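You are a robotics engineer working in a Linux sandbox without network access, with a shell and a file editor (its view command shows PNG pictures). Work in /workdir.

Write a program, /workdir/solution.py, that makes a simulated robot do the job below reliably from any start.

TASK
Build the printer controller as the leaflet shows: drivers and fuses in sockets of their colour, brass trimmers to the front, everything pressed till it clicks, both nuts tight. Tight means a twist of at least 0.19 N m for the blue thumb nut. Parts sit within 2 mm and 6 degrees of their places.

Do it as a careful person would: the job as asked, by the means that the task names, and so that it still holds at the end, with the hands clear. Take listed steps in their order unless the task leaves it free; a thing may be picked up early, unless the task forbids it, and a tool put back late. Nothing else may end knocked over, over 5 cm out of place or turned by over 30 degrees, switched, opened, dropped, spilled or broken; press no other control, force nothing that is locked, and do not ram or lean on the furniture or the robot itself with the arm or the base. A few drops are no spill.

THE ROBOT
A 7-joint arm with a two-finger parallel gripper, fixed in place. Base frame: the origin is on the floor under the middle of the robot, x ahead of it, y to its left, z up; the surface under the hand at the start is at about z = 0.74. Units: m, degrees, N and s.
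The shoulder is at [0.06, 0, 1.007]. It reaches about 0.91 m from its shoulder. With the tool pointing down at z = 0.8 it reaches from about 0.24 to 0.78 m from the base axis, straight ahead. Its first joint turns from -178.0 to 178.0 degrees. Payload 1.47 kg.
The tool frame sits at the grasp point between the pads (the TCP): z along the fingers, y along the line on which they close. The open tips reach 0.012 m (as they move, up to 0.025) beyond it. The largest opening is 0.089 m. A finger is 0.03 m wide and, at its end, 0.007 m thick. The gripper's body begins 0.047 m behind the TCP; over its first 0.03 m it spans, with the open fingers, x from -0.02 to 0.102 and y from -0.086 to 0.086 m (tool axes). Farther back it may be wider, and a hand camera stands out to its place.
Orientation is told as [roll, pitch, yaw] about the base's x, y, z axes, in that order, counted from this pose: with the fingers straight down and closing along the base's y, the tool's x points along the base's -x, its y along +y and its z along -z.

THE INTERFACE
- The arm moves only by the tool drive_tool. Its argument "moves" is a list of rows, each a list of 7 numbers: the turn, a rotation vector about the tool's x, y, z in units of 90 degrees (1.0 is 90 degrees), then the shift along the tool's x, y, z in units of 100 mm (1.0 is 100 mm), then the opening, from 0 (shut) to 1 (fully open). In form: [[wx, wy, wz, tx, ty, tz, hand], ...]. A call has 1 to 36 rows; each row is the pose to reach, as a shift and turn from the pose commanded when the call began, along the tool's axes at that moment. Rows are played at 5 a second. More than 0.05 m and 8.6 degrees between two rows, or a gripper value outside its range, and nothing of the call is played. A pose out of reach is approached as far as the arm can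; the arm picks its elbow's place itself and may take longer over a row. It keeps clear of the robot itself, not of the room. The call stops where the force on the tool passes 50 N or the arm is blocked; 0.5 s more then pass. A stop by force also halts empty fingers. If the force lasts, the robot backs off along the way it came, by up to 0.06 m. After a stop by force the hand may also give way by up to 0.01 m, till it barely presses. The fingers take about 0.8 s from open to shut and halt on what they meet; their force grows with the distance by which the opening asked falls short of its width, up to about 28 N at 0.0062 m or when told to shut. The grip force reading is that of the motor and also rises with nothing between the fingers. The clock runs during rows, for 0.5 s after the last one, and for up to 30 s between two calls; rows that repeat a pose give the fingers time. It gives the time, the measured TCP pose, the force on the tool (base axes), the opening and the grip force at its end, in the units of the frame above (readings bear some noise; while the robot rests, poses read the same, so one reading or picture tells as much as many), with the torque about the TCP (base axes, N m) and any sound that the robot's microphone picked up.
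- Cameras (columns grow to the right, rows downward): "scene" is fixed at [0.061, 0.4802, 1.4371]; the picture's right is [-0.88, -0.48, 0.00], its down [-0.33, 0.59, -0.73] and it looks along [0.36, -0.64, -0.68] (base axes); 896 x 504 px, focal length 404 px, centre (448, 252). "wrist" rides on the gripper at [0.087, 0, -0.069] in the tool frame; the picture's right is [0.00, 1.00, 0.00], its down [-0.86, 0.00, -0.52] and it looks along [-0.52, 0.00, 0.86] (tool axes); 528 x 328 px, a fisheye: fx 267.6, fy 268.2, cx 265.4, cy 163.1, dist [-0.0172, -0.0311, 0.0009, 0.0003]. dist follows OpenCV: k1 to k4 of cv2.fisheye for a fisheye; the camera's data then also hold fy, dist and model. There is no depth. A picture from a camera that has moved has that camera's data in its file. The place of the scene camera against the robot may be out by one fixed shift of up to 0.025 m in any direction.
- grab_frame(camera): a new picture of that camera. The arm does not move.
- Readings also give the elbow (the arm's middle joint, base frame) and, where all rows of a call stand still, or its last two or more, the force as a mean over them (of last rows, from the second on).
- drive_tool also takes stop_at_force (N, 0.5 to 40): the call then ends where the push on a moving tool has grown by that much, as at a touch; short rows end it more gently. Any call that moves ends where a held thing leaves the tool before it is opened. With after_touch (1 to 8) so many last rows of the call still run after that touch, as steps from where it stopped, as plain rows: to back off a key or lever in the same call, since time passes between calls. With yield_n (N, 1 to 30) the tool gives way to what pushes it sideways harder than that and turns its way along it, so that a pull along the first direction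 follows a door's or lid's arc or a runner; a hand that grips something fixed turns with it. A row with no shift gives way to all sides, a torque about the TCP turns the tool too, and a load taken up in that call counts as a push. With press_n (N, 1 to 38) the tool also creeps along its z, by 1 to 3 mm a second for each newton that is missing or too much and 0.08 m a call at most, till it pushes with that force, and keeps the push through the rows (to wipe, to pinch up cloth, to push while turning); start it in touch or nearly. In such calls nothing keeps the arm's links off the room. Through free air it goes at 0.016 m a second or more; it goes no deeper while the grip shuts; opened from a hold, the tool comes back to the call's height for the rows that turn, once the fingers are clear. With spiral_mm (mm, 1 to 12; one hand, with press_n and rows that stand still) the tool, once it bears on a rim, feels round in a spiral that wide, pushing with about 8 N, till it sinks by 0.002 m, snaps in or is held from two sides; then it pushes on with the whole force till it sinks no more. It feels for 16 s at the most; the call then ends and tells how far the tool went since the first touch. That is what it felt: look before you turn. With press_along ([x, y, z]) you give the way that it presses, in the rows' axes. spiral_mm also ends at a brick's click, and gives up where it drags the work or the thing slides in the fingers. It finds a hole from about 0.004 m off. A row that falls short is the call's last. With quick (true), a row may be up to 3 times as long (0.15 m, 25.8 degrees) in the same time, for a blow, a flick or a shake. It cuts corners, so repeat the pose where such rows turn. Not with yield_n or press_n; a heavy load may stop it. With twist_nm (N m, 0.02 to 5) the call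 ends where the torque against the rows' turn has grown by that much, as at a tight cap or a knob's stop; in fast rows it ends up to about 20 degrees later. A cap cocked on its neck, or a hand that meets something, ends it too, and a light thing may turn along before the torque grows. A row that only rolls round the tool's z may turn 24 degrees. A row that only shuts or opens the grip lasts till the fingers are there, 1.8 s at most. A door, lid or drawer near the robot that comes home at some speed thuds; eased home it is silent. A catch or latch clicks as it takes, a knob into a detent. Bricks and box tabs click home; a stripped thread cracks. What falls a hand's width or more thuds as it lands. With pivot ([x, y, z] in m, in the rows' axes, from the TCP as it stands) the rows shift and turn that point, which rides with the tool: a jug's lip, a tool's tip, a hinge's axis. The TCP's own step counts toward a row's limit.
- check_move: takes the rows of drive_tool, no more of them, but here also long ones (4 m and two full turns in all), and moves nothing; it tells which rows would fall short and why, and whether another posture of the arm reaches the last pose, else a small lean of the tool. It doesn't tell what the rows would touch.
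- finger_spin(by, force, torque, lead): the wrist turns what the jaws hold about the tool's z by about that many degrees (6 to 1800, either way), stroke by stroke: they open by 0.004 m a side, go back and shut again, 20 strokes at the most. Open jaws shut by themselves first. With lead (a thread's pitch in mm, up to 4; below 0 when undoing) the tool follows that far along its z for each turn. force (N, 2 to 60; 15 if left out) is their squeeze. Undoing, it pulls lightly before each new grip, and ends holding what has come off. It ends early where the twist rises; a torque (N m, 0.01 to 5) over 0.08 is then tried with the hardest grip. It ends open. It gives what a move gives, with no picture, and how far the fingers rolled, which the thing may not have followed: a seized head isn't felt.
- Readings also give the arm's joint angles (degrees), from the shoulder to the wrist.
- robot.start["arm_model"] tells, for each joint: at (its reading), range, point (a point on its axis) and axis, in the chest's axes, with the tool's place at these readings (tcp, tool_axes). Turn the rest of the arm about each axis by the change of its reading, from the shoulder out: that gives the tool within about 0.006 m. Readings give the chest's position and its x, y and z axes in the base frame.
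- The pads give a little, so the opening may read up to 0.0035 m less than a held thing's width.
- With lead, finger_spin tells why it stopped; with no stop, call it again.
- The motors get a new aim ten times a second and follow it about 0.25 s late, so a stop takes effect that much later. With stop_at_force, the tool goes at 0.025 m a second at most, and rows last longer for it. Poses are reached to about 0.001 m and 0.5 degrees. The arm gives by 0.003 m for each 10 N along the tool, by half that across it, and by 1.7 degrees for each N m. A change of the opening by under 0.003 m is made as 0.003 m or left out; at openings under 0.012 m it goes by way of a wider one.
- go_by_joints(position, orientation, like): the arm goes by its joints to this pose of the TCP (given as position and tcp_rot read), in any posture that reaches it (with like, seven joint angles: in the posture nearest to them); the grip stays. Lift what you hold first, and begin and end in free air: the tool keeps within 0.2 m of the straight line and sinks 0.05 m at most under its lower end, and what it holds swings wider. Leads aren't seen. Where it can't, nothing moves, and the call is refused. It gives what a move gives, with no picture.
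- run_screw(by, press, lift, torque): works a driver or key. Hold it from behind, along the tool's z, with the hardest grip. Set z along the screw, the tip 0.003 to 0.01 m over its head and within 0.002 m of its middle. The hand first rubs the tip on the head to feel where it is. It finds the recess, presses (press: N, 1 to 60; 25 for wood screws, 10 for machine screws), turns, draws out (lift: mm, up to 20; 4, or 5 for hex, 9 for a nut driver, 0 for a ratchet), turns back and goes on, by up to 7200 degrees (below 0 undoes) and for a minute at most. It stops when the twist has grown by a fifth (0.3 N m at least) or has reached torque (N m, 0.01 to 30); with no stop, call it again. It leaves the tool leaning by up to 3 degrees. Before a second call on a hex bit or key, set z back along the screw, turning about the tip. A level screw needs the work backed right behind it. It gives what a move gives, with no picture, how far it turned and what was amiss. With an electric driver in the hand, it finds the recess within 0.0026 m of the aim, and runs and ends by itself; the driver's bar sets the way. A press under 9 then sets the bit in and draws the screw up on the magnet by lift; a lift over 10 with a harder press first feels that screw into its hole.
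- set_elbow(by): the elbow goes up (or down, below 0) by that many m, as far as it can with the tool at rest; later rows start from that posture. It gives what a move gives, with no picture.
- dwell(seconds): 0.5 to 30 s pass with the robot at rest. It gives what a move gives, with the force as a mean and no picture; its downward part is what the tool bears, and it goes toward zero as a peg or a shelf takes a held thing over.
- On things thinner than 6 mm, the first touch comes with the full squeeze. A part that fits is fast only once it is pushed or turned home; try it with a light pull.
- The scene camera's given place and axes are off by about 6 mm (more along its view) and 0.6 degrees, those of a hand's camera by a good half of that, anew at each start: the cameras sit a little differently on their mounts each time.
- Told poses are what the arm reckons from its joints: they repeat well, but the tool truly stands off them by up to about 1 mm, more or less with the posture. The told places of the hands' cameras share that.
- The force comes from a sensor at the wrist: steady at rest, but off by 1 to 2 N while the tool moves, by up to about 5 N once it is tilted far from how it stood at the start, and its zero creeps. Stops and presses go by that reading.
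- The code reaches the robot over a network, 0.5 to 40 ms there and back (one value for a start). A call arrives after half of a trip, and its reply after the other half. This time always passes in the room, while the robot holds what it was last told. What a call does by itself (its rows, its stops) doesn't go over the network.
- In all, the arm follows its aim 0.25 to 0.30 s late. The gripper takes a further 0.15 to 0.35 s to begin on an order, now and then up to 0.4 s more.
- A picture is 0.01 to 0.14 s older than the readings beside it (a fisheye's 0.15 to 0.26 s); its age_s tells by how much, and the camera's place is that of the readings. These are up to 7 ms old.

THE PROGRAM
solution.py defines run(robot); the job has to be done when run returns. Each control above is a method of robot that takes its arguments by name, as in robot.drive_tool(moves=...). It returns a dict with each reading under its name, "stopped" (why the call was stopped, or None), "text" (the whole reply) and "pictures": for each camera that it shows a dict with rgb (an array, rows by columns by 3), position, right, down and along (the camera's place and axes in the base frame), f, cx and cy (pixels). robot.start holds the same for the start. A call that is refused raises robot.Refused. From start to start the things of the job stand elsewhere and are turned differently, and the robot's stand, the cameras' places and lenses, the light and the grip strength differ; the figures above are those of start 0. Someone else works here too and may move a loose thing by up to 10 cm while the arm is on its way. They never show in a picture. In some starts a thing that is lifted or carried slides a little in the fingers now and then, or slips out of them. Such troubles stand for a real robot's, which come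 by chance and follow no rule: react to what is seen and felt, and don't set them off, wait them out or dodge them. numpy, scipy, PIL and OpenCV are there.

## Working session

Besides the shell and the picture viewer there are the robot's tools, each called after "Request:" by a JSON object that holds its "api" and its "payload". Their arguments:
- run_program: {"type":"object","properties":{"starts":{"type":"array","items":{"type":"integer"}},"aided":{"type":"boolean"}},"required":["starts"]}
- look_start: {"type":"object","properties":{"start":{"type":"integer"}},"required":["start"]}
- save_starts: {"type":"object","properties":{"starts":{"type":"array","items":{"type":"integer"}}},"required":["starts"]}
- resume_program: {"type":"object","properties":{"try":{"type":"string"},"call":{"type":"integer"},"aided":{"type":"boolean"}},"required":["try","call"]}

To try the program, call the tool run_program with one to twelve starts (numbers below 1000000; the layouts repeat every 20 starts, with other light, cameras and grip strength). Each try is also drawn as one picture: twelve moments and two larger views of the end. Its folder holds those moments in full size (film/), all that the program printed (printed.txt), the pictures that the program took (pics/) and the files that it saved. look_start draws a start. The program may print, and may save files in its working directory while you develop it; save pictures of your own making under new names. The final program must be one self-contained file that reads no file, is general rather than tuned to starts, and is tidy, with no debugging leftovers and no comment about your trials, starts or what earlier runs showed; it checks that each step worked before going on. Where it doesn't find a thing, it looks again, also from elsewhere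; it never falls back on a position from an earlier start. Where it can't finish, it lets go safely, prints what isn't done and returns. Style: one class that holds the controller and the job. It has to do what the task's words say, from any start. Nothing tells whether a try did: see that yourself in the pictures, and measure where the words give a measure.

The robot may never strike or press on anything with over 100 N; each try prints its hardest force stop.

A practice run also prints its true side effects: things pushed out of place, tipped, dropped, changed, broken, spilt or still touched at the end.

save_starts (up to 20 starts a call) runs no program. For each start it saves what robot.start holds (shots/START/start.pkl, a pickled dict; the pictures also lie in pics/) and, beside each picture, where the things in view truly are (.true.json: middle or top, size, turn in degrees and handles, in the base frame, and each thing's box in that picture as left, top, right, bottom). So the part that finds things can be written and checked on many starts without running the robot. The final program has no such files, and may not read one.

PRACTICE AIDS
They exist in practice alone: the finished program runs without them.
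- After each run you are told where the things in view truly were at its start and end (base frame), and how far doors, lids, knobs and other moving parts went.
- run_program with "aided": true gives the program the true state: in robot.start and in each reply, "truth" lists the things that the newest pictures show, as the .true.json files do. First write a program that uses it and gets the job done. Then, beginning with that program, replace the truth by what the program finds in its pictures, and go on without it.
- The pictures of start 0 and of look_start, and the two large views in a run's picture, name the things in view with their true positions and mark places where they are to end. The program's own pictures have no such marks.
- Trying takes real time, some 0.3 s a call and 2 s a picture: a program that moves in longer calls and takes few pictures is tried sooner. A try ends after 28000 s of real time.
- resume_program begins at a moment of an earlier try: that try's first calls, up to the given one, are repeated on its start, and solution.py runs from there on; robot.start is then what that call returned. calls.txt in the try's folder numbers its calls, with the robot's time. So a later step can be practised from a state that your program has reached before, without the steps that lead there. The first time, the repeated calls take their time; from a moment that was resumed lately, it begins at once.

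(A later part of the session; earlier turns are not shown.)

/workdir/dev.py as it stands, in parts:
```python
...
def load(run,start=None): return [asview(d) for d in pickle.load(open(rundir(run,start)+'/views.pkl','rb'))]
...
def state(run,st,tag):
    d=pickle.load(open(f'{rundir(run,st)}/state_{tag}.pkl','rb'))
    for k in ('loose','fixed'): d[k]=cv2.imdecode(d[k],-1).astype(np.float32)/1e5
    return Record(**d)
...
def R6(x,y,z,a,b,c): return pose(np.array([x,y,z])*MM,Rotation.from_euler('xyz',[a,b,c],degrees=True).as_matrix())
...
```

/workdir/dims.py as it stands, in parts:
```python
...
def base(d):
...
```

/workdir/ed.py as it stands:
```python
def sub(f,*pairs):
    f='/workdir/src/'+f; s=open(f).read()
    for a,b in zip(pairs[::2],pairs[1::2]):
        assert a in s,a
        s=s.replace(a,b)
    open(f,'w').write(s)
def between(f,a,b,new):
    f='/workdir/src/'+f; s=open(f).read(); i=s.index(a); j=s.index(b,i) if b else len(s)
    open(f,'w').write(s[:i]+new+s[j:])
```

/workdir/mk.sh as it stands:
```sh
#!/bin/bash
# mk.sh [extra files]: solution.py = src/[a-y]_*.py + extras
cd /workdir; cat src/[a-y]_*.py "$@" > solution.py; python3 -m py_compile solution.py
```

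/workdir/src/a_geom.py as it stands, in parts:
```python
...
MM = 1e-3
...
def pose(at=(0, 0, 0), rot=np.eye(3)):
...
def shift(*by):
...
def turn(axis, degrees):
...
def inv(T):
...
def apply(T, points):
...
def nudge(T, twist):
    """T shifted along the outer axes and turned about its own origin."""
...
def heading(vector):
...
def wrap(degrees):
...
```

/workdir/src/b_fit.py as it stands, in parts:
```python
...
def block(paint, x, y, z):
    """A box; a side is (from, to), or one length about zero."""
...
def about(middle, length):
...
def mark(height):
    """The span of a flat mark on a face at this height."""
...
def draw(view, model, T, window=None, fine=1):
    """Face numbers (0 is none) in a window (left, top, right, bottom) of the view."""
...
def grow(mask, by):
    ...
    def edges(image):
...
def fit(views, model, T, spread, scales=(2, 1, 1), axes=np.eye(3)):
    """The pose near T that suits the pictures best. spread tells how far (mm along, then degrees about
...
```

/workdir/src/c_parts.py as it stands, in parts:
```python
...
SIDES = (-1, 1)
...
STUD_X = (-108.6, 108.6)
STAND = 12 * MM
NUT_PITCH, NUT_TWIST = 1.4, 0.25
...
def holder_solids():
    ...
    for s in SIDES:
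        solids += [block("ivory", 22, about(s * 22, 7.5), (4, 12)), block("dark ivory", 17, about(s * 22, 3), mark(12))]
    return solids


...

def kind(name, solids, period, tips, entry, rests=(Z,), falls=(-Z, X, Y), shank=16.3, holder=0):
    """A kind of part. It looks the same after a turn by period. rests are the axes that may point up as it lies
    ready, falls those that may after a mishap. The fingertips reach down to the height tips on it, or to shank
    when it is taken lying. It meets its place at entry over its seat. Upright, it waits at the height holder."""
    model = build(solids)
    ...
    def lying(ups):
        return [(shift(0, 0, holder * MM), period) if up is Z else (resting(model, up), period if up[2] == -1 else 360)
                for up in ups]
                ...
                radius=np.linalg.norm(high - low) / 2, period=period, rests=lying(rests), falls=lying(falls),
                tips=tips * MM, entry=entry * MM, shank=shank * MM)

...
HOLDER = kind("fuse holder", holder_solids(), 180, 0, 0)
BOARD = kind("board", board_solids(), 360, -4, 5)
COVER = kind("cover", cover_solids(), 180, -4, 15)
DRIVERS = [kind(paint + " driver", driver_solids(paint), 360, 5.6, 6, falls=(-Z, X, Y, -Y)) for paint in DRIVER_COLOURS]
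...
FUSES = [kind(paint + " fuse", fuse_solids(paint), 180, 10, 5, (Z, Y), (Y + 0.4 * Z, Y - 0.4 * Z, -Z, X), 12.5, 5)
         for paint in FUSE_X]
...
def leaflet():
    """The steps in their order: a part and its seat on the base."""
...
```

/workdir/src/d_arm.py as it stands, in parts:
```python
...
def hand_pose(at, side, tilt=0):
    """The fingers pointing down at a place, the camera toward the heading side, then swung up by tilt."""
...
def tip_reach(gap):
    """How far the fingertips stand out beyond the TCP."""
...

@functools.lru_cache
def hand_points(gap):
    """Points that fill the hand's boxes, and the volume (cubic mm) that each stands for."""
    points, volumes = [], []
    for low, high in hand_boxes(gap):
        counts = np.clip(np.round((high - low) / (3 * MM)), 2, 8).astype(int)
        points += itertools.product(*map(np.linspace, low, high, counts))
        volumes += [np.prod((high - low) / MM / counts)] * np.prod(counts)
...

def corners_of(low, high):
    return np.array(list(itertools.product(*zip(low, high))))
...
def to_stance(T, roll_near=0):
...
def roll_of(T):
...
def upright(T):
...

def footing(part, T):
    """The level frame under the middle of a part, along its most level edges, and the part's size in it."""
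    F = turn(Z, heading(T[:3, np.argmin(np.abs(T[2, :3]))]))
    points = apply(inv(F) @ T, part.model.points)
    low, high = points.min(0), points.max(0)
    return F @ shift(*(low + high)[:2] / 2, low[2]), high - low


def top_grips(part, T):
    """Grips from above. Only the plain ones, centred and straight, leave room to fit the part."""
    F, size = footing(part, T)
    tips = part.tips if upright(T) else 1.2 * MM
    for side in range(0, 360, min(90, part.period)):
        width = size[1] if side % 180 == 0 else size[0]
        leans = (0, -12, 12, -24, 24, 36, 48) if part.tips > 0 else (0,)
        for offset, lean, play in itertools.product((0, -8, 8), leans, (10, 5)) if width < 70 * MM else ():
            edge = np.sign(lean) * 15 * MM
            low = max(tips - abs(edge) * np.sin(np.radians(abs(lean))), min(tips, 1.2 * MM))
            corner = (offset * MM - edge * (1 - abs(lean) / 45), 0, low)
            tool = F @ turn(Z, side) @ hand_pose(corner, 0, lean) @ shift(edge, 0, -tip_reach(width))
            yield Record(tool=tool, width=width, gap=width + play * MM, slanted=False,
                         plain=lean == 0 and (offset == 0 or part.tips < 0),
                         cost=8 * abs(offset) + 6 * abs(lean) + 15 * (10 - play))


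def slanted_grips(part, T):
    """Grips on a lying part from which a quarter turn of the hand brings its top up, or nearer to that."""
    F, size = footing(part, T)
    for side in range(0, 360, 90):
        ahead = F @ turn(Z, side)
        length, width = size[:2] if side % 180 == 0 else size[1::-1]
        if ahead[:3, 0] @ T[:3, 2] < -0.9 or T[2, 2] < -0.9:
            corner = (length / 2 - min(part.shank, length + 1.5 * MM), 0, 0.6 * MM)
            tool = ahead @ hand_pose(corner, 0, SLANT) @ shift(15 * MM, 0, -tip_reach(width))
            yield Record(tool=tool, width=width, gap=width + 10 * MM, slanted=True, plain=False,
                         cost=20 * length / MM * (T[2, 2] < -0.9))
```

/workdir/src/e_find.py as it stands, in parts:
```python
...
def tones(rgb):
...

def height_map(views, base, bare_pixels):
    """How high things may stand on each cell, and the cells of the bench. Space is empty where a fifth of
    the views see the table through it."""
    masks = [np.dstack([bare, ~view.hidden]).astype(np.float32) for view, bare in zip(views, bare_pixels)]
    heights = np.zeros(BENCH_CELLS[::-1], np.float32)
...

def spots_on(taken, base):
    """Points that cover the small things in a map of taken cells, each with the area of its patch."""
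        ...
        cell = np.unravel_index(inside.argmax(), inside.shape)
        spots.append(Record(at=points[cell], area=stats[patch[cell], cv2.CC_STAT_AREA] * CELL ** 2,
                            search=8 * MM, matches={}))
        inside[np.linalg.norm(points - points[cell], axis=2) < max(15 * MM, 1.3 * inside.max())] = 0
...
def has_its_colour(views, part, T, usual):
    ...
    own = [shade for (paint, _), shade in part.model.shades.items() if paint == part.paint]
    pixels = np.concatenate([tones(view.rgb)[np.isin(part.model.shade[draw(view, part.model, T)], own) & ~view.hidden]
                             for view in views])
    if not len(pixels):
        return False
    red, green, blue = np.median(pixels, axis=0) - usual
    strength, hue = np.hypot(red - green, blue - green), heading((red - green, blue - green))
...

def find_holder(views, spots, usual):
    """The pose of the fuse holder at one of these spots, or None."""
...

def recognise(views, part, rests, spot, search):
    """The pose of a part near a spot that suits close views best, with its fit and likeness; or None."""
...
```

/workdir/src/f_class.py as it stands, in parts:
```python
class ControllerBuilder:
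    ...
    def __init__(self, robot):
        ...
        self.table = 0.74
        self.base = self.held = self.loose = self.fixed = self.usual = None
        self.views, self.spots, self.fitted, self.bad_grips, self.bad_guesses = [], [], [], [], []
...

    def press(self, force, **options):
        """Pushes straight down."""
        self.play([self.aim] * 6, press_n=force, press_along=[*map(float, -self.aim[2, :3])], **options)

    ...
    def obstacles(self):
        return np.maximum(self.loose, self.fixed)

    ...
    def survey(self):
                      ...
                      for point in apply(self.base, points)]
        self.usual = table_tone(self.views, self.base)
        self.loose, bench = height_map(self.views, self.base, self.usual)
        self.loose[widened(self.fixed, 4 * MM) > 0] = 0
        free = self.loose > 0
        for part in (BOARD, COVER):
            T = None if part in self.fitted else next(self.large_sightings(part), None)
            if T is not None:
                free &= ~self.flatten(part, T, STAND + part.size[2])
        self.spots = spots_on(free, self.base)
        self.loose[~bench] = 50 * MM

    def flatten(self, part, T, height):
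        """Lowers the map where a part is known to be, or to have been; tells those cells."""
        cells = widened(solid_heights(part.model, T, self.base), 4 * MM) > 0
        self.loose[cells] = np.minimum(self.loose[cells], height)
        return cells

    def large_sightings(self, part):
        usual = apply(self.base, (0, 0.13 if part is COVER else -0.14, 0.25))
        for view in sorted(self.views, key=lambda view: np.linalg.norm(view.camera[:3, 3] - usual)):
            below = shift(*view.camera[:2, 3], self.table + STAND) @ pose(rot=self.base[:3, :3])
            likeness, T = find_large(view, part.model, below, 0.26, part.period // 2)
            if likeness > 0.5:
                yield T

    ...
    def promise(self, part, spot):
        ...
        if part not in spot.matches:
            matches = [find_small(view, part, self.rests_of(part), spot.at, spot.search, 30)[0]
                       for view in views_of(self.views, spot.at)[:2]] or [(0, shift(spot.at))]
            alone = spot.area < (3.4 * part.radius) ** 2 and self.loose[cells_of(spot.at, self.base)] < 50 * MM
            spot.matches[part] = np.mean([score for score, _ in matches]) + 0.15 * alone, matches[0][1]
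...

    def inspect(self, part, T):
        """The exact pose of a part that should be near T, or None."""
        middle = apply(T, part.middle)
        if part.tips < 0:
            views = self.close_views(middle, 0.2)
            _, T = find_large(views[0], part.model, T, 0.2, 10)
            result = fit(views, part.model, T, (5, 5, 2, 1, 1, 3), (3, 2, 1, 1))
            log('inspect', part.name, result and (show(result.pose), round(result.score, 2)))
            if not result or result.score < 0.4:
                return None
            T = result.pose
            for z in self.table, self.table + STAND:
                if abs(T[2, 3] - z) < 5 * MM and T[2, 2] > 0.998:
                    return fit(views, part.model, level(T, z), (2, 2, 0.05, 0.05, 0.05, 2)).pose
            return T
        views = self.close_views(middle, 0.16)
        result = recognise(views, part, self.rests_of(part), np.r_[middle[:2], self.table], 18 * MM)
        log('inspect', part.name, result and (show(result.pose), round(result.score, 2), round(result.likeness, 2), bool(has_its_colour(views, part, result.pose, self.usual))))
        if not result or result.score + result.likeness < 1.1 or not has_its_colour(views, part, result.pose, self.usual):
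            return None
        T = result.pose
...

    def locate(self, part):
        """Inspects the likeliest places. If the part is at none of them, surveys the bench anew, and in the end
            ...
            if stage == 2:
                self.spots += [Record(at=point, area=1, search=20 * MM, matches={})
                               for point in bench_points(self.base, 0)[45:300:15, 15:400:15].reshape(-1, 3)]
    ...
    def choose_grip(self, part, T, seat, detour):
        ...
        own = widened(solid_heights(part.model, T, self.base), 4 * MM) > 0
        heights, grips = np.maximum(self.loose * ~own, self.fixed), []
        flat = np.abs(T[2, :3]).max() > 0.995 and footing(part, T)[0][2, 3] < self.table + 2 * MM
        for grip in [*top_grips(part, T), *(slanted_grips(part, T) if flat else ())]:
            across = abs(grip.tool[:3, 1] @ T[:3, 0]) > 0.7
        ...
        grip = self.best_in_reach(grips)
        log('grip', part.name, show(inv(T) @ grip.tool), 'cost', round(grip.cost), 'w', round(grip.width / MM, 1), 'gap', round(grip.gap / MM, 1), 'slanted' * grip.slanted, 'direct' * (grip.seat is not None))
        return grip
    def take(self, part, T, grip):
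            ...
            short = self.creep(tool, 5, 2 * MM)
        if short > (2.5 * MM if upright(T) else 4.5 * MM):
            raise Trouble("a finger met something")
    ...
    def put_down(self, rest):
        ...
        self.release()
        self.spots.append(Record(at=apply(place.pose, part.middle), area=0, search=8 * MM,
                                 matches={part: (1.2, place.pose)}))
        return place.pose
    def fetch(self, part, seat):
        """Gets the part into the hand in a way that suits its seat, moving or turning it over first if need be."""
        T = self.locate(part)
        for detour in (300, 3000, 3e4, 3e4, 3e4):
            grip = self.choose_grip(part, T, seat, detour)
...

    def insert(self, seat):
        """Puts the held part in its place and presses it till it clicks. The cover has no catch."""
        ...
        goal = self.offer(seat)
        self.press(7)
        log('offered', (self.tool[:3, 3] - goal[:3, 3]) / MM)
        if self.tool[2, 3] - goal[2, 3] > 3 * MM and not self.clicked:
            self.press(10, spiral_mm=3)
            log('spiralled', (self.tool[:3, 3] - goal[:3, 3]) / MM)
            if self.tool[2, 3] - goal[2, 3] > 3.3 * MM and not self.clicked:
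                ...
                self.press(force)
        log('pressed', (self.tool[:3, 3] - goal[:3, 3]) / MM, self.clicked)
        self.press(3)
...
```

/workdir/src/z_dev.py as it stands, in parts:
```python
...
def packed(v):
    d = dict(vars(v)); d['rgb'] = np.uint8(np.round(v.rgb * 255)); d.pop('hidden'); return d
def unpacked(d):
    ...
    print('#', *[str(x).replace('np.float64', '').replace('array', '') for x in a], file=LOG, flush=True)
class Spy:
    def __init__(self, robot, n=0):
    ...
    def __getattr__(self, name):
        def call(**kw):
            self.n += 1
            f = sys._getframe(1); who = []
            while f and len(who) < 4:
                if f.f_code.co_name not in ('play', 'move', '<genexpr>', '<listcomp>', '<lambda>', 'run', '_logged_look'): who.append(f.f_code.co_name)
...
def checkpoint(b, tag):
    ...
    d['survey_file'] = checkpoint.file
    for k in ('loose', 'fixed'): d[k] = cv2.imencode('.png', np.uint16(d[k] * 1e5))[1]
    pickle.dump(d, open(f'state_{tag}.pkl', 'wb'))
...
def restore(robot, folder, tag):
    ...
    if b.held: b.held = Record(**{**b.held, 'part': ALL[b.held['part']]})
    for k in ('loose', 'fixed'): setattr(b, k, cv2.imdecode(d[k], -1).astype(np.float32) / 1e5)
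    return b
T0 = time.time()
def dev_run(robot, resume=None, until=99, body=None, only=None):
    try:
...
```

View /workdir/v/a.png

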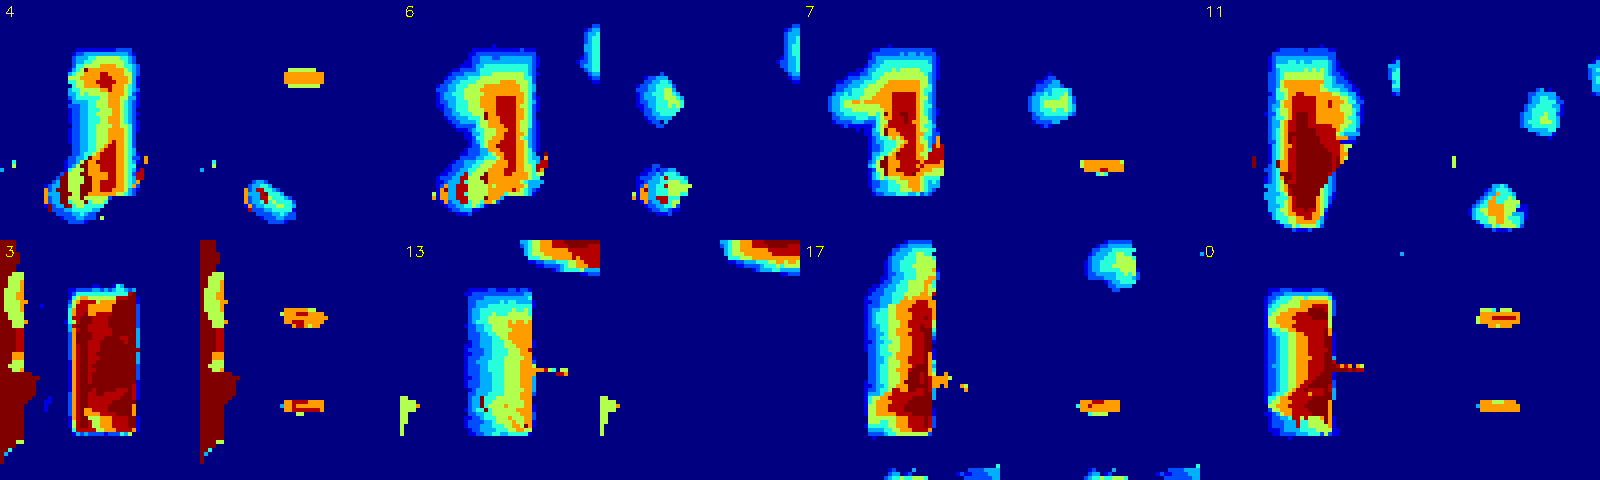

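```bash
cd /workdir && cat > t2.py <<'EOF'
from ed import *
between('e_find.py','def find_holder(','def recognise(','''def find_holder(views, spots):
    """The pose of the fuse holder at one of these spots, or None."""
    matches = [find_small(view.pale, HOLDER, HOLDER.rests, spot.at, 16 * MM)[0]
               for spot in spots if spot.area > 0.002 for view in views_of(views, spot.at)[:1]]
    results = [fit([view.pale for view in views_of(views, T[:3, 3])[:3]], HOLDER.model, T, (3, 3, 0.05, 0.05, 0.05, 8))
               for _, T in sorted(matches, key=lambda match: -match[0])[:8]]
    best = max(filter(None, results), key=lambda result: result.score, default=None)
    return best.pose if best and best.score > 0.5 else None


''')
sub('e_find.py','def height_map(views, base, bare_pixels):','def height_map(views, base):',
'''[np.dstack([bare, ~view.hidden]).astype(np.float32) for view, bare in zip(views, bare_pixels)]''','''[np.dstack([view.bare, ~view.hidden]).astype(np.float32) for view in views]''',
'''    pixels = np.concatenate([tones(view.rgb)[np.isin(part.model.shade[draw(view, part.model, T)], own) & ~view.hidden]
                             for view in views])
    if not len(pixels):
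        return False
    red, green, blue = np.median(pixels, axis=0) - usual''','''    pixels = np.concatenate([view.rgb[np.isin(part.model.shade, own)[draw(view, part.model, T)] & ~view.hidden]
                             for view in views])
    if not len(pixels):
        return False
    red, green, blue = np.median(tones(pixels), axis=0) - usual''')
between('f_class.py','        self.usual = table_tone(','    def flatten(','''        self.usual = table_tone(self.views, self.base)
        for view in self.views:
            view.bare, view.pale = bare_table(view, self.usual), colourless(view, self.usual)
        self.chart()
        if (T := find_holder(self.views, self.spots)) is not None:
            for view in self.views:
                view.bare |= grow(draw(view, HOLDER.model, T) > 0, 3) & ~view.pale.hidden
            self.chart()
            self.holder = solid_heights(HOLDER.model, T, self.base)
            self.spots += [spot_at(apply(T, (0, s * SLOT_Y * MM, 0)), area=0) for s in SIDES]

    def chart(self):
        """Draws the map of loose things from the survey's pictures, and lists the spots where small parts may be."""
        self.loose, bench = height_map(self.views, self.base)
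        self.loose[widened(self.fixed, 4 * MM) > 0] = 0
        free = self.loose > 0
        for part in (BOARD, COVER):
            T = None if part in self.fitted else next(self.large_sightings(part), None)
            if T is not None:
                free &= ~self.flatten(part, T, STAND + part.size[2])
        self.spots = spots_on(free, self.base)
        self.loose[~bench] = 50 * MM

''')
sub('c_parts.py','about(s * 22, 7.5), (4, 12)), block("dark ivory", 17, about(s * 22, 3), mark(12))]','''about(s * SLOT_Y, 7.5), (4, 12)),
                   block("dark ivory", 17, about(s * SLOT_Y, 3), mark(12))]''','STAND = 12 * MM','SLOT_Y = 22\nSTAND = 12 * MM')
sub('e_find.py','''def spots_on(''','''def spot_at(point, area=1.0, search=8 * MM):
    """A place where a small part may be: area is that of the patch round it, matches how like each part it looks."""
    return Record(at=point, area=area, search=search, matches={})


def spots_on(''','''        spots.append(Record(at=points[cell], area=stats[patch[cell], cv2.CC_STAT_AREA] * CELL ** 2,
                            search=8 * MM, matches={}))''','''        spots.append(spot_at(points[cell], stats[patch[cell], cv2.CC_STAT_AREA] * CELL ** 2))''')
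sub('f_class.py','''                self.spots += [Record(at=point, area=1, search=20 * MM, matches={})''','''                self.spots += [spot_at(point, search=20 * MM)''',
'''        self.spots.append(Record(at=apply(place.pose, part.middle), area=0, search=8 * MM,
                                 matches={part: (1.2, place.pose)}))''','''        self.spots.append(spot_at(apply(place.pose, part.middle)))
        self.spots[-1].matches[part] = 1.2, place.pose''',
'''        return np.maximum(self.loose, self.fixed)''','''        return np.maximum.reduce([self.loose, self.fixed, self.holder])''',
'''        self.base = self.held = self.loose = self.fixed = self.usual = None''','''        self.base = self.held = self.loose = self.usual = None
        self.fixed, self.holder = np.zeros((2, *BENCH_CELLS[::-1]), np.float32)''',
'''            matches = [find_small(view, part, self.rests_of(part), spot.at, spot.search, 30)[0]
                       for view in views_of(self.views, spot.at)[:2]] or [(0, shift(spot.at))]
''','''            matches = []
            for view in views_of(self.views, spot.at)[:2]:
                score, T = find_small(view, part, self.rests_of(part), spot.at, spot.search, 30)[0]
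                matches.append((score - 0.2 * (score > 0.4 and not has_its_colour([view], part, T, self.usual)), T))
            matches = matches or [(0, shift(spot.at))]
''')
between('f_class.py','    def inspect(','    def locate(','''    def inspect(self, part, T):
        """The exact pose of a part that should be near T, or None."""
        middle = apply(T, part.middle)
        if part.tips < 0:
            views = self.close_views(middle, 0.2)
            _, T = find_large(views[0], part.model, T, 0.2, 10)
            result = fit(views, part.model, T, (5, 5, 2, 1, 1, 3), (3, 2, 1, 1))
            log('inspect', part.name, result and (show(result.pose), round(result.score, 2)))
            found = result and result.score > 0.4
        else:
            views = self.close_views(middle, 0.16)
            result = recognise(views, part, self.rests_of(part), np.r_[middle[:2], self.table], 18 * MM)
            log('inspect', part.name, result and (show(result.pose), round(result.score, 2), round(result.likeness, 2), bool(has_its_colour(views, part, result.pose, self.usual))))
            found = result and result.score + result.likeness > 1.1 and has_its_colour(views, part, result.pose, self.usual)
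        if not found:
            return None
        T = laid_flat(part, result.pose, self.table)
        return result.pose if T is None else fit(views, part.model, T, (2, 2, 0.05, 0.05, 0.05, 2)).pose

''')
between('d_arm.py','def footing(','def slanted_grips(','''def footing(part, T):
    """The level frame under the middle of a part, along its most level edges, and the part's size in it."""
    F = turn(Z, heading(T[:3, np.argmin(np.abs(T[2, :3]))]))
    points = apply(inv(F) @ T, part.model.points)
    low, high = points.min(0), points.max(0)
    return F @ shift(*(low + high)[:2] / 2, low[2]), high - low


def laid_flat(part, T, table):
    """T made exact, if it is nearly a pose in which the part rests flat on the table or on its stand; else None."""
    middle, up = apply(T, part.middle), T[:3, :3] @ np.round(T[2, :3])
    flat = nudge(T @ shift(part.middle), np.r_[0, 0, 0, np.cross(up, Z)]) @ shift(-part.middle)
    foot = footing(part, flat)[0][2, 3] - table
    level = min((0, part.stand if upright(T) else HOLDER_PLATE), key=lambda level: abs(level - foot))
    if np.abs(T[2, :3]).max() > 0.996 and abs(level - foot) < (5 if part.tips < 0 else 2.5) * MM:
        return shift(0, 0, level - foot) @ flat
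    return None


def bite(flank, tip):
    """The share of a flank, given by its corners in the tool's frame, that a pad bears on."""
    shares = np.linspace(0, 1, 6)
    x, _, z = np.linspace(*np.linspace(flank[:2], flank[2:], 6).transpose(1, 0, 2), 6).T
    return np.clip(np.minimum(tip - z, 15 * MM - np.abs(x)) / (1.5 * MM), 0, 1).mean()


def top_grips(part, T, floor):
    """Grips from above, raised where floor (the height of what is under points) is in the hand's way.
    Only the plain ones, centred and straight, leave room to fit the part."""
    up = np.argmax(np.abs(T[2, :3]))
    axes = np.roll(np.eye(3), -up - 1, axis=1) * (np.sign(T[2, up]), 1, np.sign(T[2, up]))
    for side in range(0, 360, min(90, part.period)):
        F = pose(part.middle, axes) @ turn(Z, side)
        points = apply(inv(F), part.model.points)
        width = np.ptp(points[:, 1])
        if width > 70 * MM:
            continue
        flanks = [np.clip(points[s * points[:, 1] > width / 2 - MM], -15 * MM, 15 * MM) for s in SIDES]
        flanks = [corners_of(flank.min(0), flank.max(0))[[0, 1, 4, 5]] for flank in flanks]
        depth, tip = points[:, 2].min() + part.tips * upright(T), tip_reach(width)
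        leans = (0, -12, 12, -24, 24, 36, 48) if part.tips > 0 else (0,)
        for offset, lean, play in itertools.product((0, -4, 4, -8, 8, -12, 12), leans, (10, 5)):
            tool = T @ F @ hand_pose((offset * MM, 0, depth), 0, lean) @ shift(0, 0, -tip)
            hand = apply(tool, np.concatenate([hand_points(round(gap, 3))[0] for gap in (width, width + play * MM)]))
            raised = max(np.max(floor(hand) - hand[:, 2]) + 0.8 * MM, 0)
            tool = shift(0, 0, raised) @ tool
            share = min(bite(apply(inv(tool) @ T @ F, flank), tip) for flank in flanks)
            yield Record(tool=tool, width=width, gap=width + play * MM, slanted=False,
                         plain=lean == 0 and raised < 2 * MM and (abs(offset) < 5 or part.tips < 0), share=share,
                         cost=max(200 / (share + 0.01) ** 2 - 500, 0) + 8 * abs(offset) + 6 * abs(lean) + 15 * (10 - play))


''')
sub('d_arm.py','''    shares = np.linspace(0, 1, 6)
''','','''    middle, up = apply(T, part.middle), T[:3, :3] @ np.round(T[2, :3])''','''    up = T[:3, :3] @ np.round(T[2, :3])''',
'''    level = min((0, part.stand if upright(T) else HOLDER_PLATE), key=lambda level: abs(level - foot))
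    if np.abs(T[2, :3]).max() > 0.996 and abs(level - foot) < (5 if part.tips < 0 else 2.5) * MM:
        return shift(0, 0, level - foot) @ flat''','''    sink = min(foot, foot - (part.stand if upright(T) else HOLDER_PLATE), key=abs)
    if np.abs(T[2, :3]).max() > 0.996 and abs(sink) < (5 if part.tips < 0 else 2.5) * MM:
        return shift(0, 0, -sink) @ flat''')
sub('c_parts.py','STAND = 12 * MM','STAND, HOLDER_PLATE = 12 * MM, 4 * MM','shank=16.3, holder=0','shank=16.3, stand=0','at the height holder.','at the height stand.','holder * MM), period)','stand * MM), period)',
'shank=shank * MM)','shank=shank * MM, stand=stand * MM)','360, -4, 5)','360, -4, 5, stand=12)','180, -4, 15)','180, -4, 15, stand=12)')
sub('f_class.py','''        heights, grips = np.maximum(self.loose * ~own, self.fixed), []
''','''        known = np.maximum(self.fixed, self.holder)
        heights, grips = np.maximum(self.loose * ~own, known), []
''','''top_grips(part, T), *(''','''top_grips(part, T, lambda points: self.table + known[cells_of(points, self.base)]),
                     *(''',
'''        if short > (2.5 * MM if upright(T) else 4.5 * MM):''','''        log('short', round(short / MM, 1))
        if short > (2.5 * MM if upright(T) else 1.8 * MM):''',
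"""'slanted' * grip.slanted,""","""'share', round(getattr(grip, 'share', 0), 2), 'slanted' * grip.slanted,""",
'''        if self.tool[2, 3] - goal[2, 3] > 3 * MM and not self.clicked:
            self.press(10, spiral_mm=3)''','''        if self.tool[2, 3] - goal[2, 3] > 3 * MM and not self.clicked:
            self.press(10, spiral_mm=3)''')
sub('z_dev.py',"for k in ('loose', 'fixed'): d[k] =","for k in ('loose', 'fixed', 'holder'): d[k] =","    for k in ('loose', 'fixed'): setattr(b, k, cv2.imdecode(d[k], -1).astype(np.float32) / 1e5)","""    for k in ('loose', 'fixed', 'holder'): setattr(b, k, cv2.imdecode(d[k], -1).astype(np.float32) / 1e5 if k in d else 0 * b.loose)""",
"d.pop('hidden'); return d","d.pop('hidden'); d.pop('bare', 0); d.pop('pale', 0); return d")
EOF
python3 t2.py; sed -i "s/for k in ('loose','fixed'): d\[k\]=cv2/for k in ('loose','fixed','holder')[:2+('holder' in d)]: d[k]=cv2/" dev.py
cat > t.py <<'EOF'
from dev import *
def log(*a): print(*a)
def mk(run,st,tag=0):
    b=ControllerBuilder.__new__(ControllerBuilder); s=state(run,st,tag); vars(b).update(vars(s)); b.fitted=[]; b.bad_grips=[]; b.bad_guesses=[]; b.upset=set(FUSES)
    b.holder=0*b.fixed; vs=iter([v for v in load(run,st) if 'survey' in v.name][:15]); b.go_see=lambda *a: next(vs); b.route=lambda T: True
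    t=time.time(); b.survey(); print('survey',round(time.time()-t,1)); return b
cases={4:[(0,(205.8,616.8,748.2,107,1.8,166.6)),(1,(178.1,573,745.7,0,0,135.3))],6:[(0,(226.1,588.4,743.3,77.1,13.9,96.5)),(1,(205.5,571.6,742.4,76,-10.7,6.2))],
 7:[(0,(280,533.6,745,0,0,134.2)),(1,(230.4,522.5,743,87.5,11.9,122.3))],11:[(0,(500.7,172.2,742.7,78.3,-12.5,-140.8))]}
if __name__=='__main__':
  for st,cs in cases.items():
    b=mk('021',st)
    for i,p in cs:
        part=FUSES[i]; t=time.time(); next(b.guesses(part,1,0)); t1=time.time(); g=b.choose_grip(part,R6(*p),b.base@leaflet()[11+i][1],300); print('   ',to_stance(g.tool)[3:],round(t1-t,1),round(time.time()-t1,1))
EOF
python3 t.py 2>&1 | grep -v Gimbal
```

```text
survey 13.9
Traceback (most recent call last):
  File "/workdir/t.py", line 13, in <module>
    part=FUSES[i]; t=time.time(); next(b.guesses(part,1,0)); t1=time.time(); g=b.choose_grip(part,R6(*p),b.base@leaflet()[11+i][1],300); print('   ',to_stance(g.tool)[3:],round(t1-t,1),round(time.time()-t1,1))
                                  ~~~~^^^^^^^^^^^^^^^^^^^^^
  File "/workdir/src/f_class.py", line 293, in guesses
    log('ranked', part.name, round(float(score), 2), T is not None and show(T)[:2])
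    ^^^
NameError: name 'log' is not defined
```

```bash
cd /workdir && echo "def log(*a): print(*[str(x).replace('np.float64','') for x in a])" >> dev.py && python3 t.py 2>&1 | grep -v Gimbal
```

```text
  part=FUSES[i]; t=time.time(); next(b.guesses(part,1,0)); t1=time.time(); g=b.choose_grip(part,R6(*p),b.base@leaflet()[11+i][1],300); print('   ',to_stance(g.tool)[3:],round(t1-t,1),round(time.time()-t1,1))
survey 13.1
ranked red fuse 1.05 [209.5, 642.8]
grip red fuse [-0.0, 23.1, 4.0, -0.0, -78.0, 90.0] cost 737 w 18.8 gap 23.8 share 0.52  
    [-0.23 -1.78  5.01] 25.1 0.4
ranked yellow fuse 0.8 [171.9, 583.0]
grip yellow fuse [0.0, 0.0, 35.0, 180.0, 0.0, 0.0] cost 0 w 5.0 gap 15.0 share 0.67  direct
    [56.95 -0.   -0.  ] 23.3 0.4
survey 13.2
ranked red fuse 1.04 [223.9, 590.8]
grip red fuse [-7.6, 25.7, 10.7, 90.0, -0.0, 24.0] cost 4924 w 19.0 gap 24.0 share 0.22  
    [ 26.92  -6.87 -14.25] 21.8 0.4
ranked yellow fuse 1.02 [205.5, 571.5]
grip yellow fuse [1.0, 25.9, 17.1, 180.0, 66.0, 90.0] cost 1776 w 18.8 gap 23.8 share 0.37  
    [ 21.37  -6.41 -13.12] 22.0 0.3
survey 12.1
ranked red fuse 0.89 [287.0, 522.2]
grip red fuse [0.0, 0.0, 35.0, 180.0, 0.0, 0.0] cost 0 w 5.0 gap 15.0 share 0.67  direct
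    [66.61 -0.   -0.  ] 17.8 0.5
ranked yellow fuse 1.05 [229.4, 524.0]
grip yellow fuse [-4.8, 26.9, 9.9, 90.0, 0.0, 36.0] cost 7732 w 19.0 gap 24.0 share 0.16  
    [ 51.89  17.39 -16.84] 17.2 0.4
survey 13.7
ranked red fuse 1.06 [486.2, 194.5]
grip red fuse [3.0, 27.6, 1.4, 0.0, -42.0, 90.0] cost 47098 w 18.8 gap 23.8 share 0.06  
    [101.03  54.63  25.98] 21.0 0.3
```

```bash
cd /workdir && cat > x1.py <<'EOF'
def run(robot):
    def body(b):
        for part, guess in ((FUSES[0], (0.495, 0.181)), (FUSES[1], (0.446, 0.164))):
            T = b.inspect(part, shift(*guess, 0.735))
            H = shift(0.4518, 0.1795, 0.74) @ turn(Z, 90)
            b.holder = solid_heights(HOLDER.model, H, b.base)
            body = apply(T, (0, 0, 0.013))
            away = 0 if part is FUSES[0] else -90
            top = body + 2.5 * MM * Z
            opts = []
            for side in range(0, 360, 30):
                for lean in (25, -25):
                    tool = hand_pose(top, side, lean) @ shift(np.sign(lean) * 15 * MM, 0, -tip_reach(0))
                    opts.append(Record(tool=tool, cost=b.overlap(shift(0, 0, -1 * MM) @ tool, 0, widened(b.holder, 2 * MM)) + 3 * abs(wrap(side + 180 * (lean < 0) - away)) + roll_of(tool)))
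            o = b.best_in_reach(opts); log('cost', o.cost, to_stance(o.tool))
            b.opening = 0
            b.travel(shift(0, 0, 0.012) @ o.tool); b.rest(); b.settle(shift(0, 0, 0.008) @ o.tool)
            b.look()
            b.feel(o.tool); log('touch', (b.tool[:3, 3] - o.tool[:3, 3]) / MM)
            end = shift(apply(turn(Z, away), (0.025, 0, 0))) @ b.aim
            b.play(subdivide([b.aim, end], 1 * MM, 1), press_n=4, press_along=[*map(float, -b.aim[2, :3])])
            log('dragged', (b.tool[:3, 3] - o.tool[:3, 3]) / MM)
            b.lift(0.03)
            b.inspect(part, shift(apply(turn(Z, away), (0.015, 0, 0))) @ T)
    dev_run(robot, resume=('021_start11', 11), body=body)
EOF
./mk.sh src/z_dev.py x1.py
```

```text
(no output)
```

Request:
{"api": "resume_program", "payload": {"try": "021_start11", "call": 167}}

```text
start 11: the program ran to its end; ended at 258 s after 62 calls; force stops 0; side effects: none; picture: runs/024_start11/film.png
truly, at the start (base frame, m): controller cover middle [0.626, 0.004, 0.756], turned -107.0 degrees; controller board middle [0.315, 0.078, 0.757], turned -102.0 degrees; red stepper driver middle [0.352, -0.11, 0.746], turned -122.0 degrees; green stepper driver middle [0.313, -0.055, 0.746], turned -90.0 degrees; purple stepper driver middle [0.303, -0.186, 0.746], turned -70.0 degrees; white stepper driver middle [0.415, -0.159, 0.746], turned 5.0 degrees; blue stepper driver middle [0.289, -0.107, 0.746], turned -122.0 degrees; small heat sink middle [0.326, -0.317, 0.746], turned -163.0 degrees; small heat sink middle [0.429, 0.126, 0.746], turned 136.0 degrees; small heat sink middle [0.459, -0.207, 0.746], turned 0.0 degrees; small heat sink middle [0.409, 0.055, 0.746], turned 98.0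 degrees; small heat sink middle [0.49, -0.186, 0.746], turned -126.0 degrees; radio module middle [0.384, -0.205, 0.747], turned 161.0 degrees; red fuse middle [0.495, 0.181, 0.745], turned -141.0 degrees; yellow fuse middle [0.446, 0.164, 0.747], turned 22.0 degrees; green terminal block middle [0.53, 0.0, 0.745], turned 5.0 degrees
truly, at the end (base frame, m): controller cover middle [0.626, 0.004, 0.756], turned -107.0 degrees; controller board middle [0.473, -0.025, 0.756], turned -90.0 degrees; red stepper driver middle [0.352, -0.11, 0.746], turned -122.0 degrees; green stepper driver middle [0.313, -0.055, 0.746], turned -90.0 degrees; purple stepper driver middle [0.303, -0.186, 0.746], turned -70.0 degrees; white stepper driver middle [0.415, -0.159, 0.746], turned 5.0 degrees; blue stepper driver middle [0.289, -0.107, 0.746], turned -122.0 degrees; small heat sink middle [0.326, -0.317, 0.746], turned -163.0 degrees; small heat sink middle [0.429, 0.126, 0.746], turned 136.0 degrees; small heat sink middle [0.459, -0.207, 0.746], turned 0.0 degrees; small heat sink middle [0.409, 0.055, 0.746], turned 98.0 degrees; small heat sink middle [0.49, -0.186, 0.746], turned -126.0 degrees; radio module middle [0.384, -0.205, 0.747], turned 161.0 degrees; red fuse middle [0.496, 0.182, 0.745], turned -155.0 degrees; yellow fuse middle [0.445, 0.164, 0.747], turned 16.0 degrees; green terminal block middle [0.53, 0.0, 0.745], turned 5.0 degrees
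```

```bash
cd /workdir && grep -v "close_views\|picture\|settle" runs/024_start11/log.txt | cut -c1-190
```

```text
# inspect red fuse ([500.8, 172.2, 743.9, 80.6, -13.1, -140.7], (0.46), 0.87, True)
# cost 22.69367733555606 [ 22.7   0.5   0.8 -22.7  -9.6 -23.1]
180 travel<body 7 496.5 182.0 788.6 [-0.3, 24.8, 179.9] F [0.5, 0.2, 0.7] g 0.0 q7 90
186 creep<feel 14 4 496.8 183.1 777.0 [0.2, 25.0, -179.9] F [0.4, 0.2, 1.1] g 0.0 q7 95 stopped in row 11: TOUCH
# touch [ 0.7  0.7 -0.3]
187 body<dev_run 26 4 520.6 183.6 768.7 [0.2, 24.9, -179.8] F [-1.3, -0.3, 4.3] g 0.0 q7 93
# dragged [24.5  1.2 -8.6]
188 lift<body 4 521.1 183.2 798.1 [0.3, 24.9, -179.9] F [0.3, 0.3, 0.4] g 0.0 q7 84
# inspect red fuse ([498.1, 172.4, 741.9, 76.2, -9.7, -156.0], (0.54), 0.79, True)
# inspect yellow fuse ([442.0, 172.4, 750.3, 110.2, -8.2, 21.9], (0.56), 0.8, True)
# cost 67.7743415379843 [ 22.2   0.4   0.8  67.8 -23.1   9.5]
211 travel<body 7 447.4 159.0 788.7 [-0.1, -25.0, -90.2] F [1.0, 0.1, 0.7] g 0.0 q7 -24
217 creep<feel 13 4 446.8 158.2 777.5 [0.0, -25.0, -90.1] F [0.7, 0.2, 1.1] g 0.0 q7 -23 stopped in row 10: TOUCH
# touch [-0.4 -0.   0.4]
218 body<dev_run 25 4 447.6 133.9 768.9 [0.1, -24.8, -90.1] F [1.2, 2.0, 3.1] g 0.0 q7 -24
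# dragged [  0.4 -24.3  -8.2]
219 lift<body 4 447.1 132.4 797.7 [0.0, -24.9, -90.1] F [0.6, 0.1, 0.6] g 0.0 q7 -29
# inspect yellow fuse ([441.2, 172.2, 749.6, 108.9, -7.3, 16.1], (0.51), 0.81, True)
```

```bash
cd /workdir && cat > t2.py <<'EOF'
from ed import *
between('d_arm.py','def top_grips(','def slanted_grips(','''def grip_frames(part, T):
    """Frames in the part's middle with y along a way to close on it, and how far (degrees) that is off its edges."""
    up = np.argmax(np.abs(T[2, :3]))
    F = T @ pose(part.middle, np.roll(np.eye(3), -up - 1, axis=1) * np.sign([T[2, up], 1, T[2, up]]))
    if upright(T):
        return [(F @ turn(Z, side), 0) for side in range(0, 360, min(90, part.period))]
    return [(S @ turn(Z, side), abs((side + 45) % 90 - 45)) for S in (F, level(F, F[2, 3])) for side in range(0, 360, 15)]


def top_grips(part, T, floor):
    """Grips from above, raised where floor (the height of what is under points) is in the hand's way.
    Only the plain ones, centred and straight, leave room to fit the part."""
    for F, skew in grip_frames(part, T):
        points = apply(inv(F) @ T, part.model.points)
        (_, left, foot), (_, right, _) = points.min(0), points.max(0)
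        width, tip = right - left, tip_reach(right - left)
        flanks = [np.clip(points[np.abs(points[:, 1] - y) < MM], -15 * MM, 15 * MM) for y in (left, right)]
        stagger = max(flank[:, 0].min() for flank in flanks) - min(flank[:, 0].max() for flank in flanks)
        flanks = [apply(F, corners_of(flank.min(0), flank.max(0))[[0, 1, 4, 5]]) for flank in flanks]
        leans = (0, -12, 12, -24, 24, 36, 48) if part.tips > 0 else (0,)
        for offset, lean, play in itertools.product((0, -4, 4, -8, 8, -12, 12), leans, (10, 5) * int(width < 70 * MM)):
            tool = F @ hand_pose((offset * MM, (left + right) / 2, foot + part.tips * upright(T)), 0, lean) @ shift(0, 0, -tip)
            hand = apply(tool, fingers_closing(round(width, 3), play))
            raised = max(np.max(floor(hand) - hand[:, 2]) + 0.8 * MM, 0)
            tool = shift(0, 0, raised) @ tool
            share = min(bite(apply(inv(tool), flank), tip) for flank in flanks)
            cost = max(200 / (share + 0.01) ** 2 - 500, 0) + 10 * skew + 50 * max(stagger, 0) / MM
            yield Record(tool=tool, width=width, gap=width + play * MM, slanted=False, share=share, skew=skew, stagger=stagger,
                         plain=lean == 0 and raised < 2 * MM and (abs(offset) < 5 or part.tips < 0),
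                         cost=cost + 8 * abs(offset) + 6 * abs(lean) + 15 * (10 - play))


''')
sub('d_arm.py','def corners_of(','''@functools.lru_cache
def fingers_closing(width, play):
    """Points of the hand as it closes on something from so many mm wider."""
    return np.concatenate([hand_points(gap)[0] for gap in (width - 2 * MM, width + play * MM)])


def corners_of(''')
sub('f_class.py',"round(getattr(grip, 'share', 0), 2),","round(getattr(grip, 'share', 0), 2), 'skew', getattr(grip, 'skew', 0), round(getattr(grip, 'stagger', 0) / MM),")
EOF
python3 t2.py; sed -i 's/next(b.guesses(part,1,0)); //; s/^ 7:\[(0,(280/ 7:[(0,(280/; s/78.3,-12.5,-140.8))\]}/78.3,-12.5,-140.8)),(1,(442,172.4,750.3,110.2,-8.2,21.9))]}/' t.py; python3 t.py 2>&1 | grep -v Gimbal
```

```text
survey 15.8
grip red fuse [-0.8, 24.2, 9.2, 0.0, -61.0, 91.9] cost 745 w 19.0 gap 24.0 share 0.54 skew 0 -13  
    [ -0.63  -0.13 -12.  ] 0.0 4.7
grip yellow fuse [0.0, 0.0, 35.0, 180.0, 0.0, 0.0] cost 0 w 5.0 gap 15.0 share 0.67 skew 0 -19  direct
    [56.95 -0.   -0.  ] 0.0 0.5
survey 13.6
grip red fuse [-7.3, 23.3, 17.5, 130.1, 25.5, 64.9] cost 1133 w 25.2 gap 35.2 share 0.77 skew 45 1  
    [ 71.46  34.13 -11.45] 0.0 5.2
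grip yellow fuse [-4.6, 24.0, 6.9, 109.1, -43.4, -24.4] cost 981 w 25.2 gap 30.2 share 1.0 skew 45 1  
    [-117.97    0.      0.  ] 0.0 4.2
survey 13.7
grip red fuse [0.0, 0.0, 35.0, 180.0, 0.0, 0.0] cost 0 w 5.0 gap 15.0 share 0.67 skew 0 -19  direct
    [66.61 -0.   -0.  ] 0.0 0.5
grip yellow fuse [2.9, 23.9, 8.7, 92.5, 15.0, 12.6] cost 1836 w 22.7 gap 32.7 share 0.56 skew 15 10  
    [65.76 -0.   -0.  ] 0.0 4.5
survey 13.8
grip red fuse [-3.8, 24.0, 6.0, -105.9, 43.9, 156.0] cost 915 w 25.2 gap 35.2 share 0.96 skew 45 1  
    [-30.15  -0.     0.  ] 0.0 4.9
grip yellow fuse [3.7, 24.1, 9.2, -0.0, -70.0, 81.3] cost 1118 w 19.3 gap 24.3 share 0.4 skew 0 -12  
    [-87.07  -0.     0.  ] 0.0 4.7
```

```bash
cd /workdir && cat > t2.py <<'EOF'
from ed import *
sub('f_class.py','''        self.press(7)
        log('offered', (self.tool[:3, 3] - goal[:3, 3]) / MM)
''','''        if part in FUSES:
            self.comb(goal)
        self.press(7)
        log('offered', self.base[:3, :3].T @ (self.tool[:3, 3] - goal[:3, 3]) / MM)
''',"log('spiralled', (self.tool","log('spiralled', self.base[:3, :3].T @ (self.tool","log('pressed', (self.tool","log('pressed', self.base[:3, :3].T @ (self.tool",
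'''    def insert(self, seat):''','''    def comb(self, goal):
        """Slides a blade lightly to and fro across its slot till it sinks in; a firm push would tip it in the fingers."""
        self.press(3)
        for step in np.repeat((0.6, -0.6, 0.6, -0.6), (2, 4, 6, 8)):
            log('comb', self.base[:3, :3].T @ (self.tool[:3, 3] - goal[:3, 3]) / MM)
            if self.tool[2, 3] - goal[2, 3] < 2.5 * MM:
                return
            self.press(3, aside=self.base[:3, 1] * step * MM)

    def insert(self, seat):''',
'''    def press(self, force, **options):
        """Pushes straight down."""
        self.play([self.aim] * 6, press_n=force,''','''    def press(self, force, aside=0 * Z, **options):
        """Pushes straight down."""
        self.play([shift(aside * share) @ self.aim for share in (0.25, 0.5, 0.75, 1, 1, 1)], press_n=force,
                 ''')
sub('z_dev.py','''            self.n += 1
''','''            self.n += 1
            if self.n > LIMIT[0]: raise KeyboardInterrupt('call limit')
''','class Spy:','LIMIT = [3500]\nclass Spy:',"body=None, only=None):","body=None, only=None, limit=3500):\n    LIMIT[0] = limit\n    import warnings; warnings.simplefilter('ignore')")
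sub('f_class.py','''        T = self.locate(part)
        for detour''','''        T = self.locate(part)
        for detour''')
EOF
python3 t2.py; grep -n "def press" -A5 src/f_class.py; cat > x1.py <<'EOF'
def run(robot):
    dev_run(robot, only=[0, 11, 12], limit=600)
EOF
./mk.sh src/z_dev.py x1.py
```

```text
75:    def press(self, force, aside=0 * Z, **options):
76-        """Pushes straight down."""
77-        self.play([shift(aside * share) @ self.aim for share in (0.25, 0.5, 0.75, 1, 1, 1)], press_n=force,
78-                  press_along=[*map(float, -self.aim[2, :3])], **options)
79-
80-    def lift(self, by, step=0.01):
```

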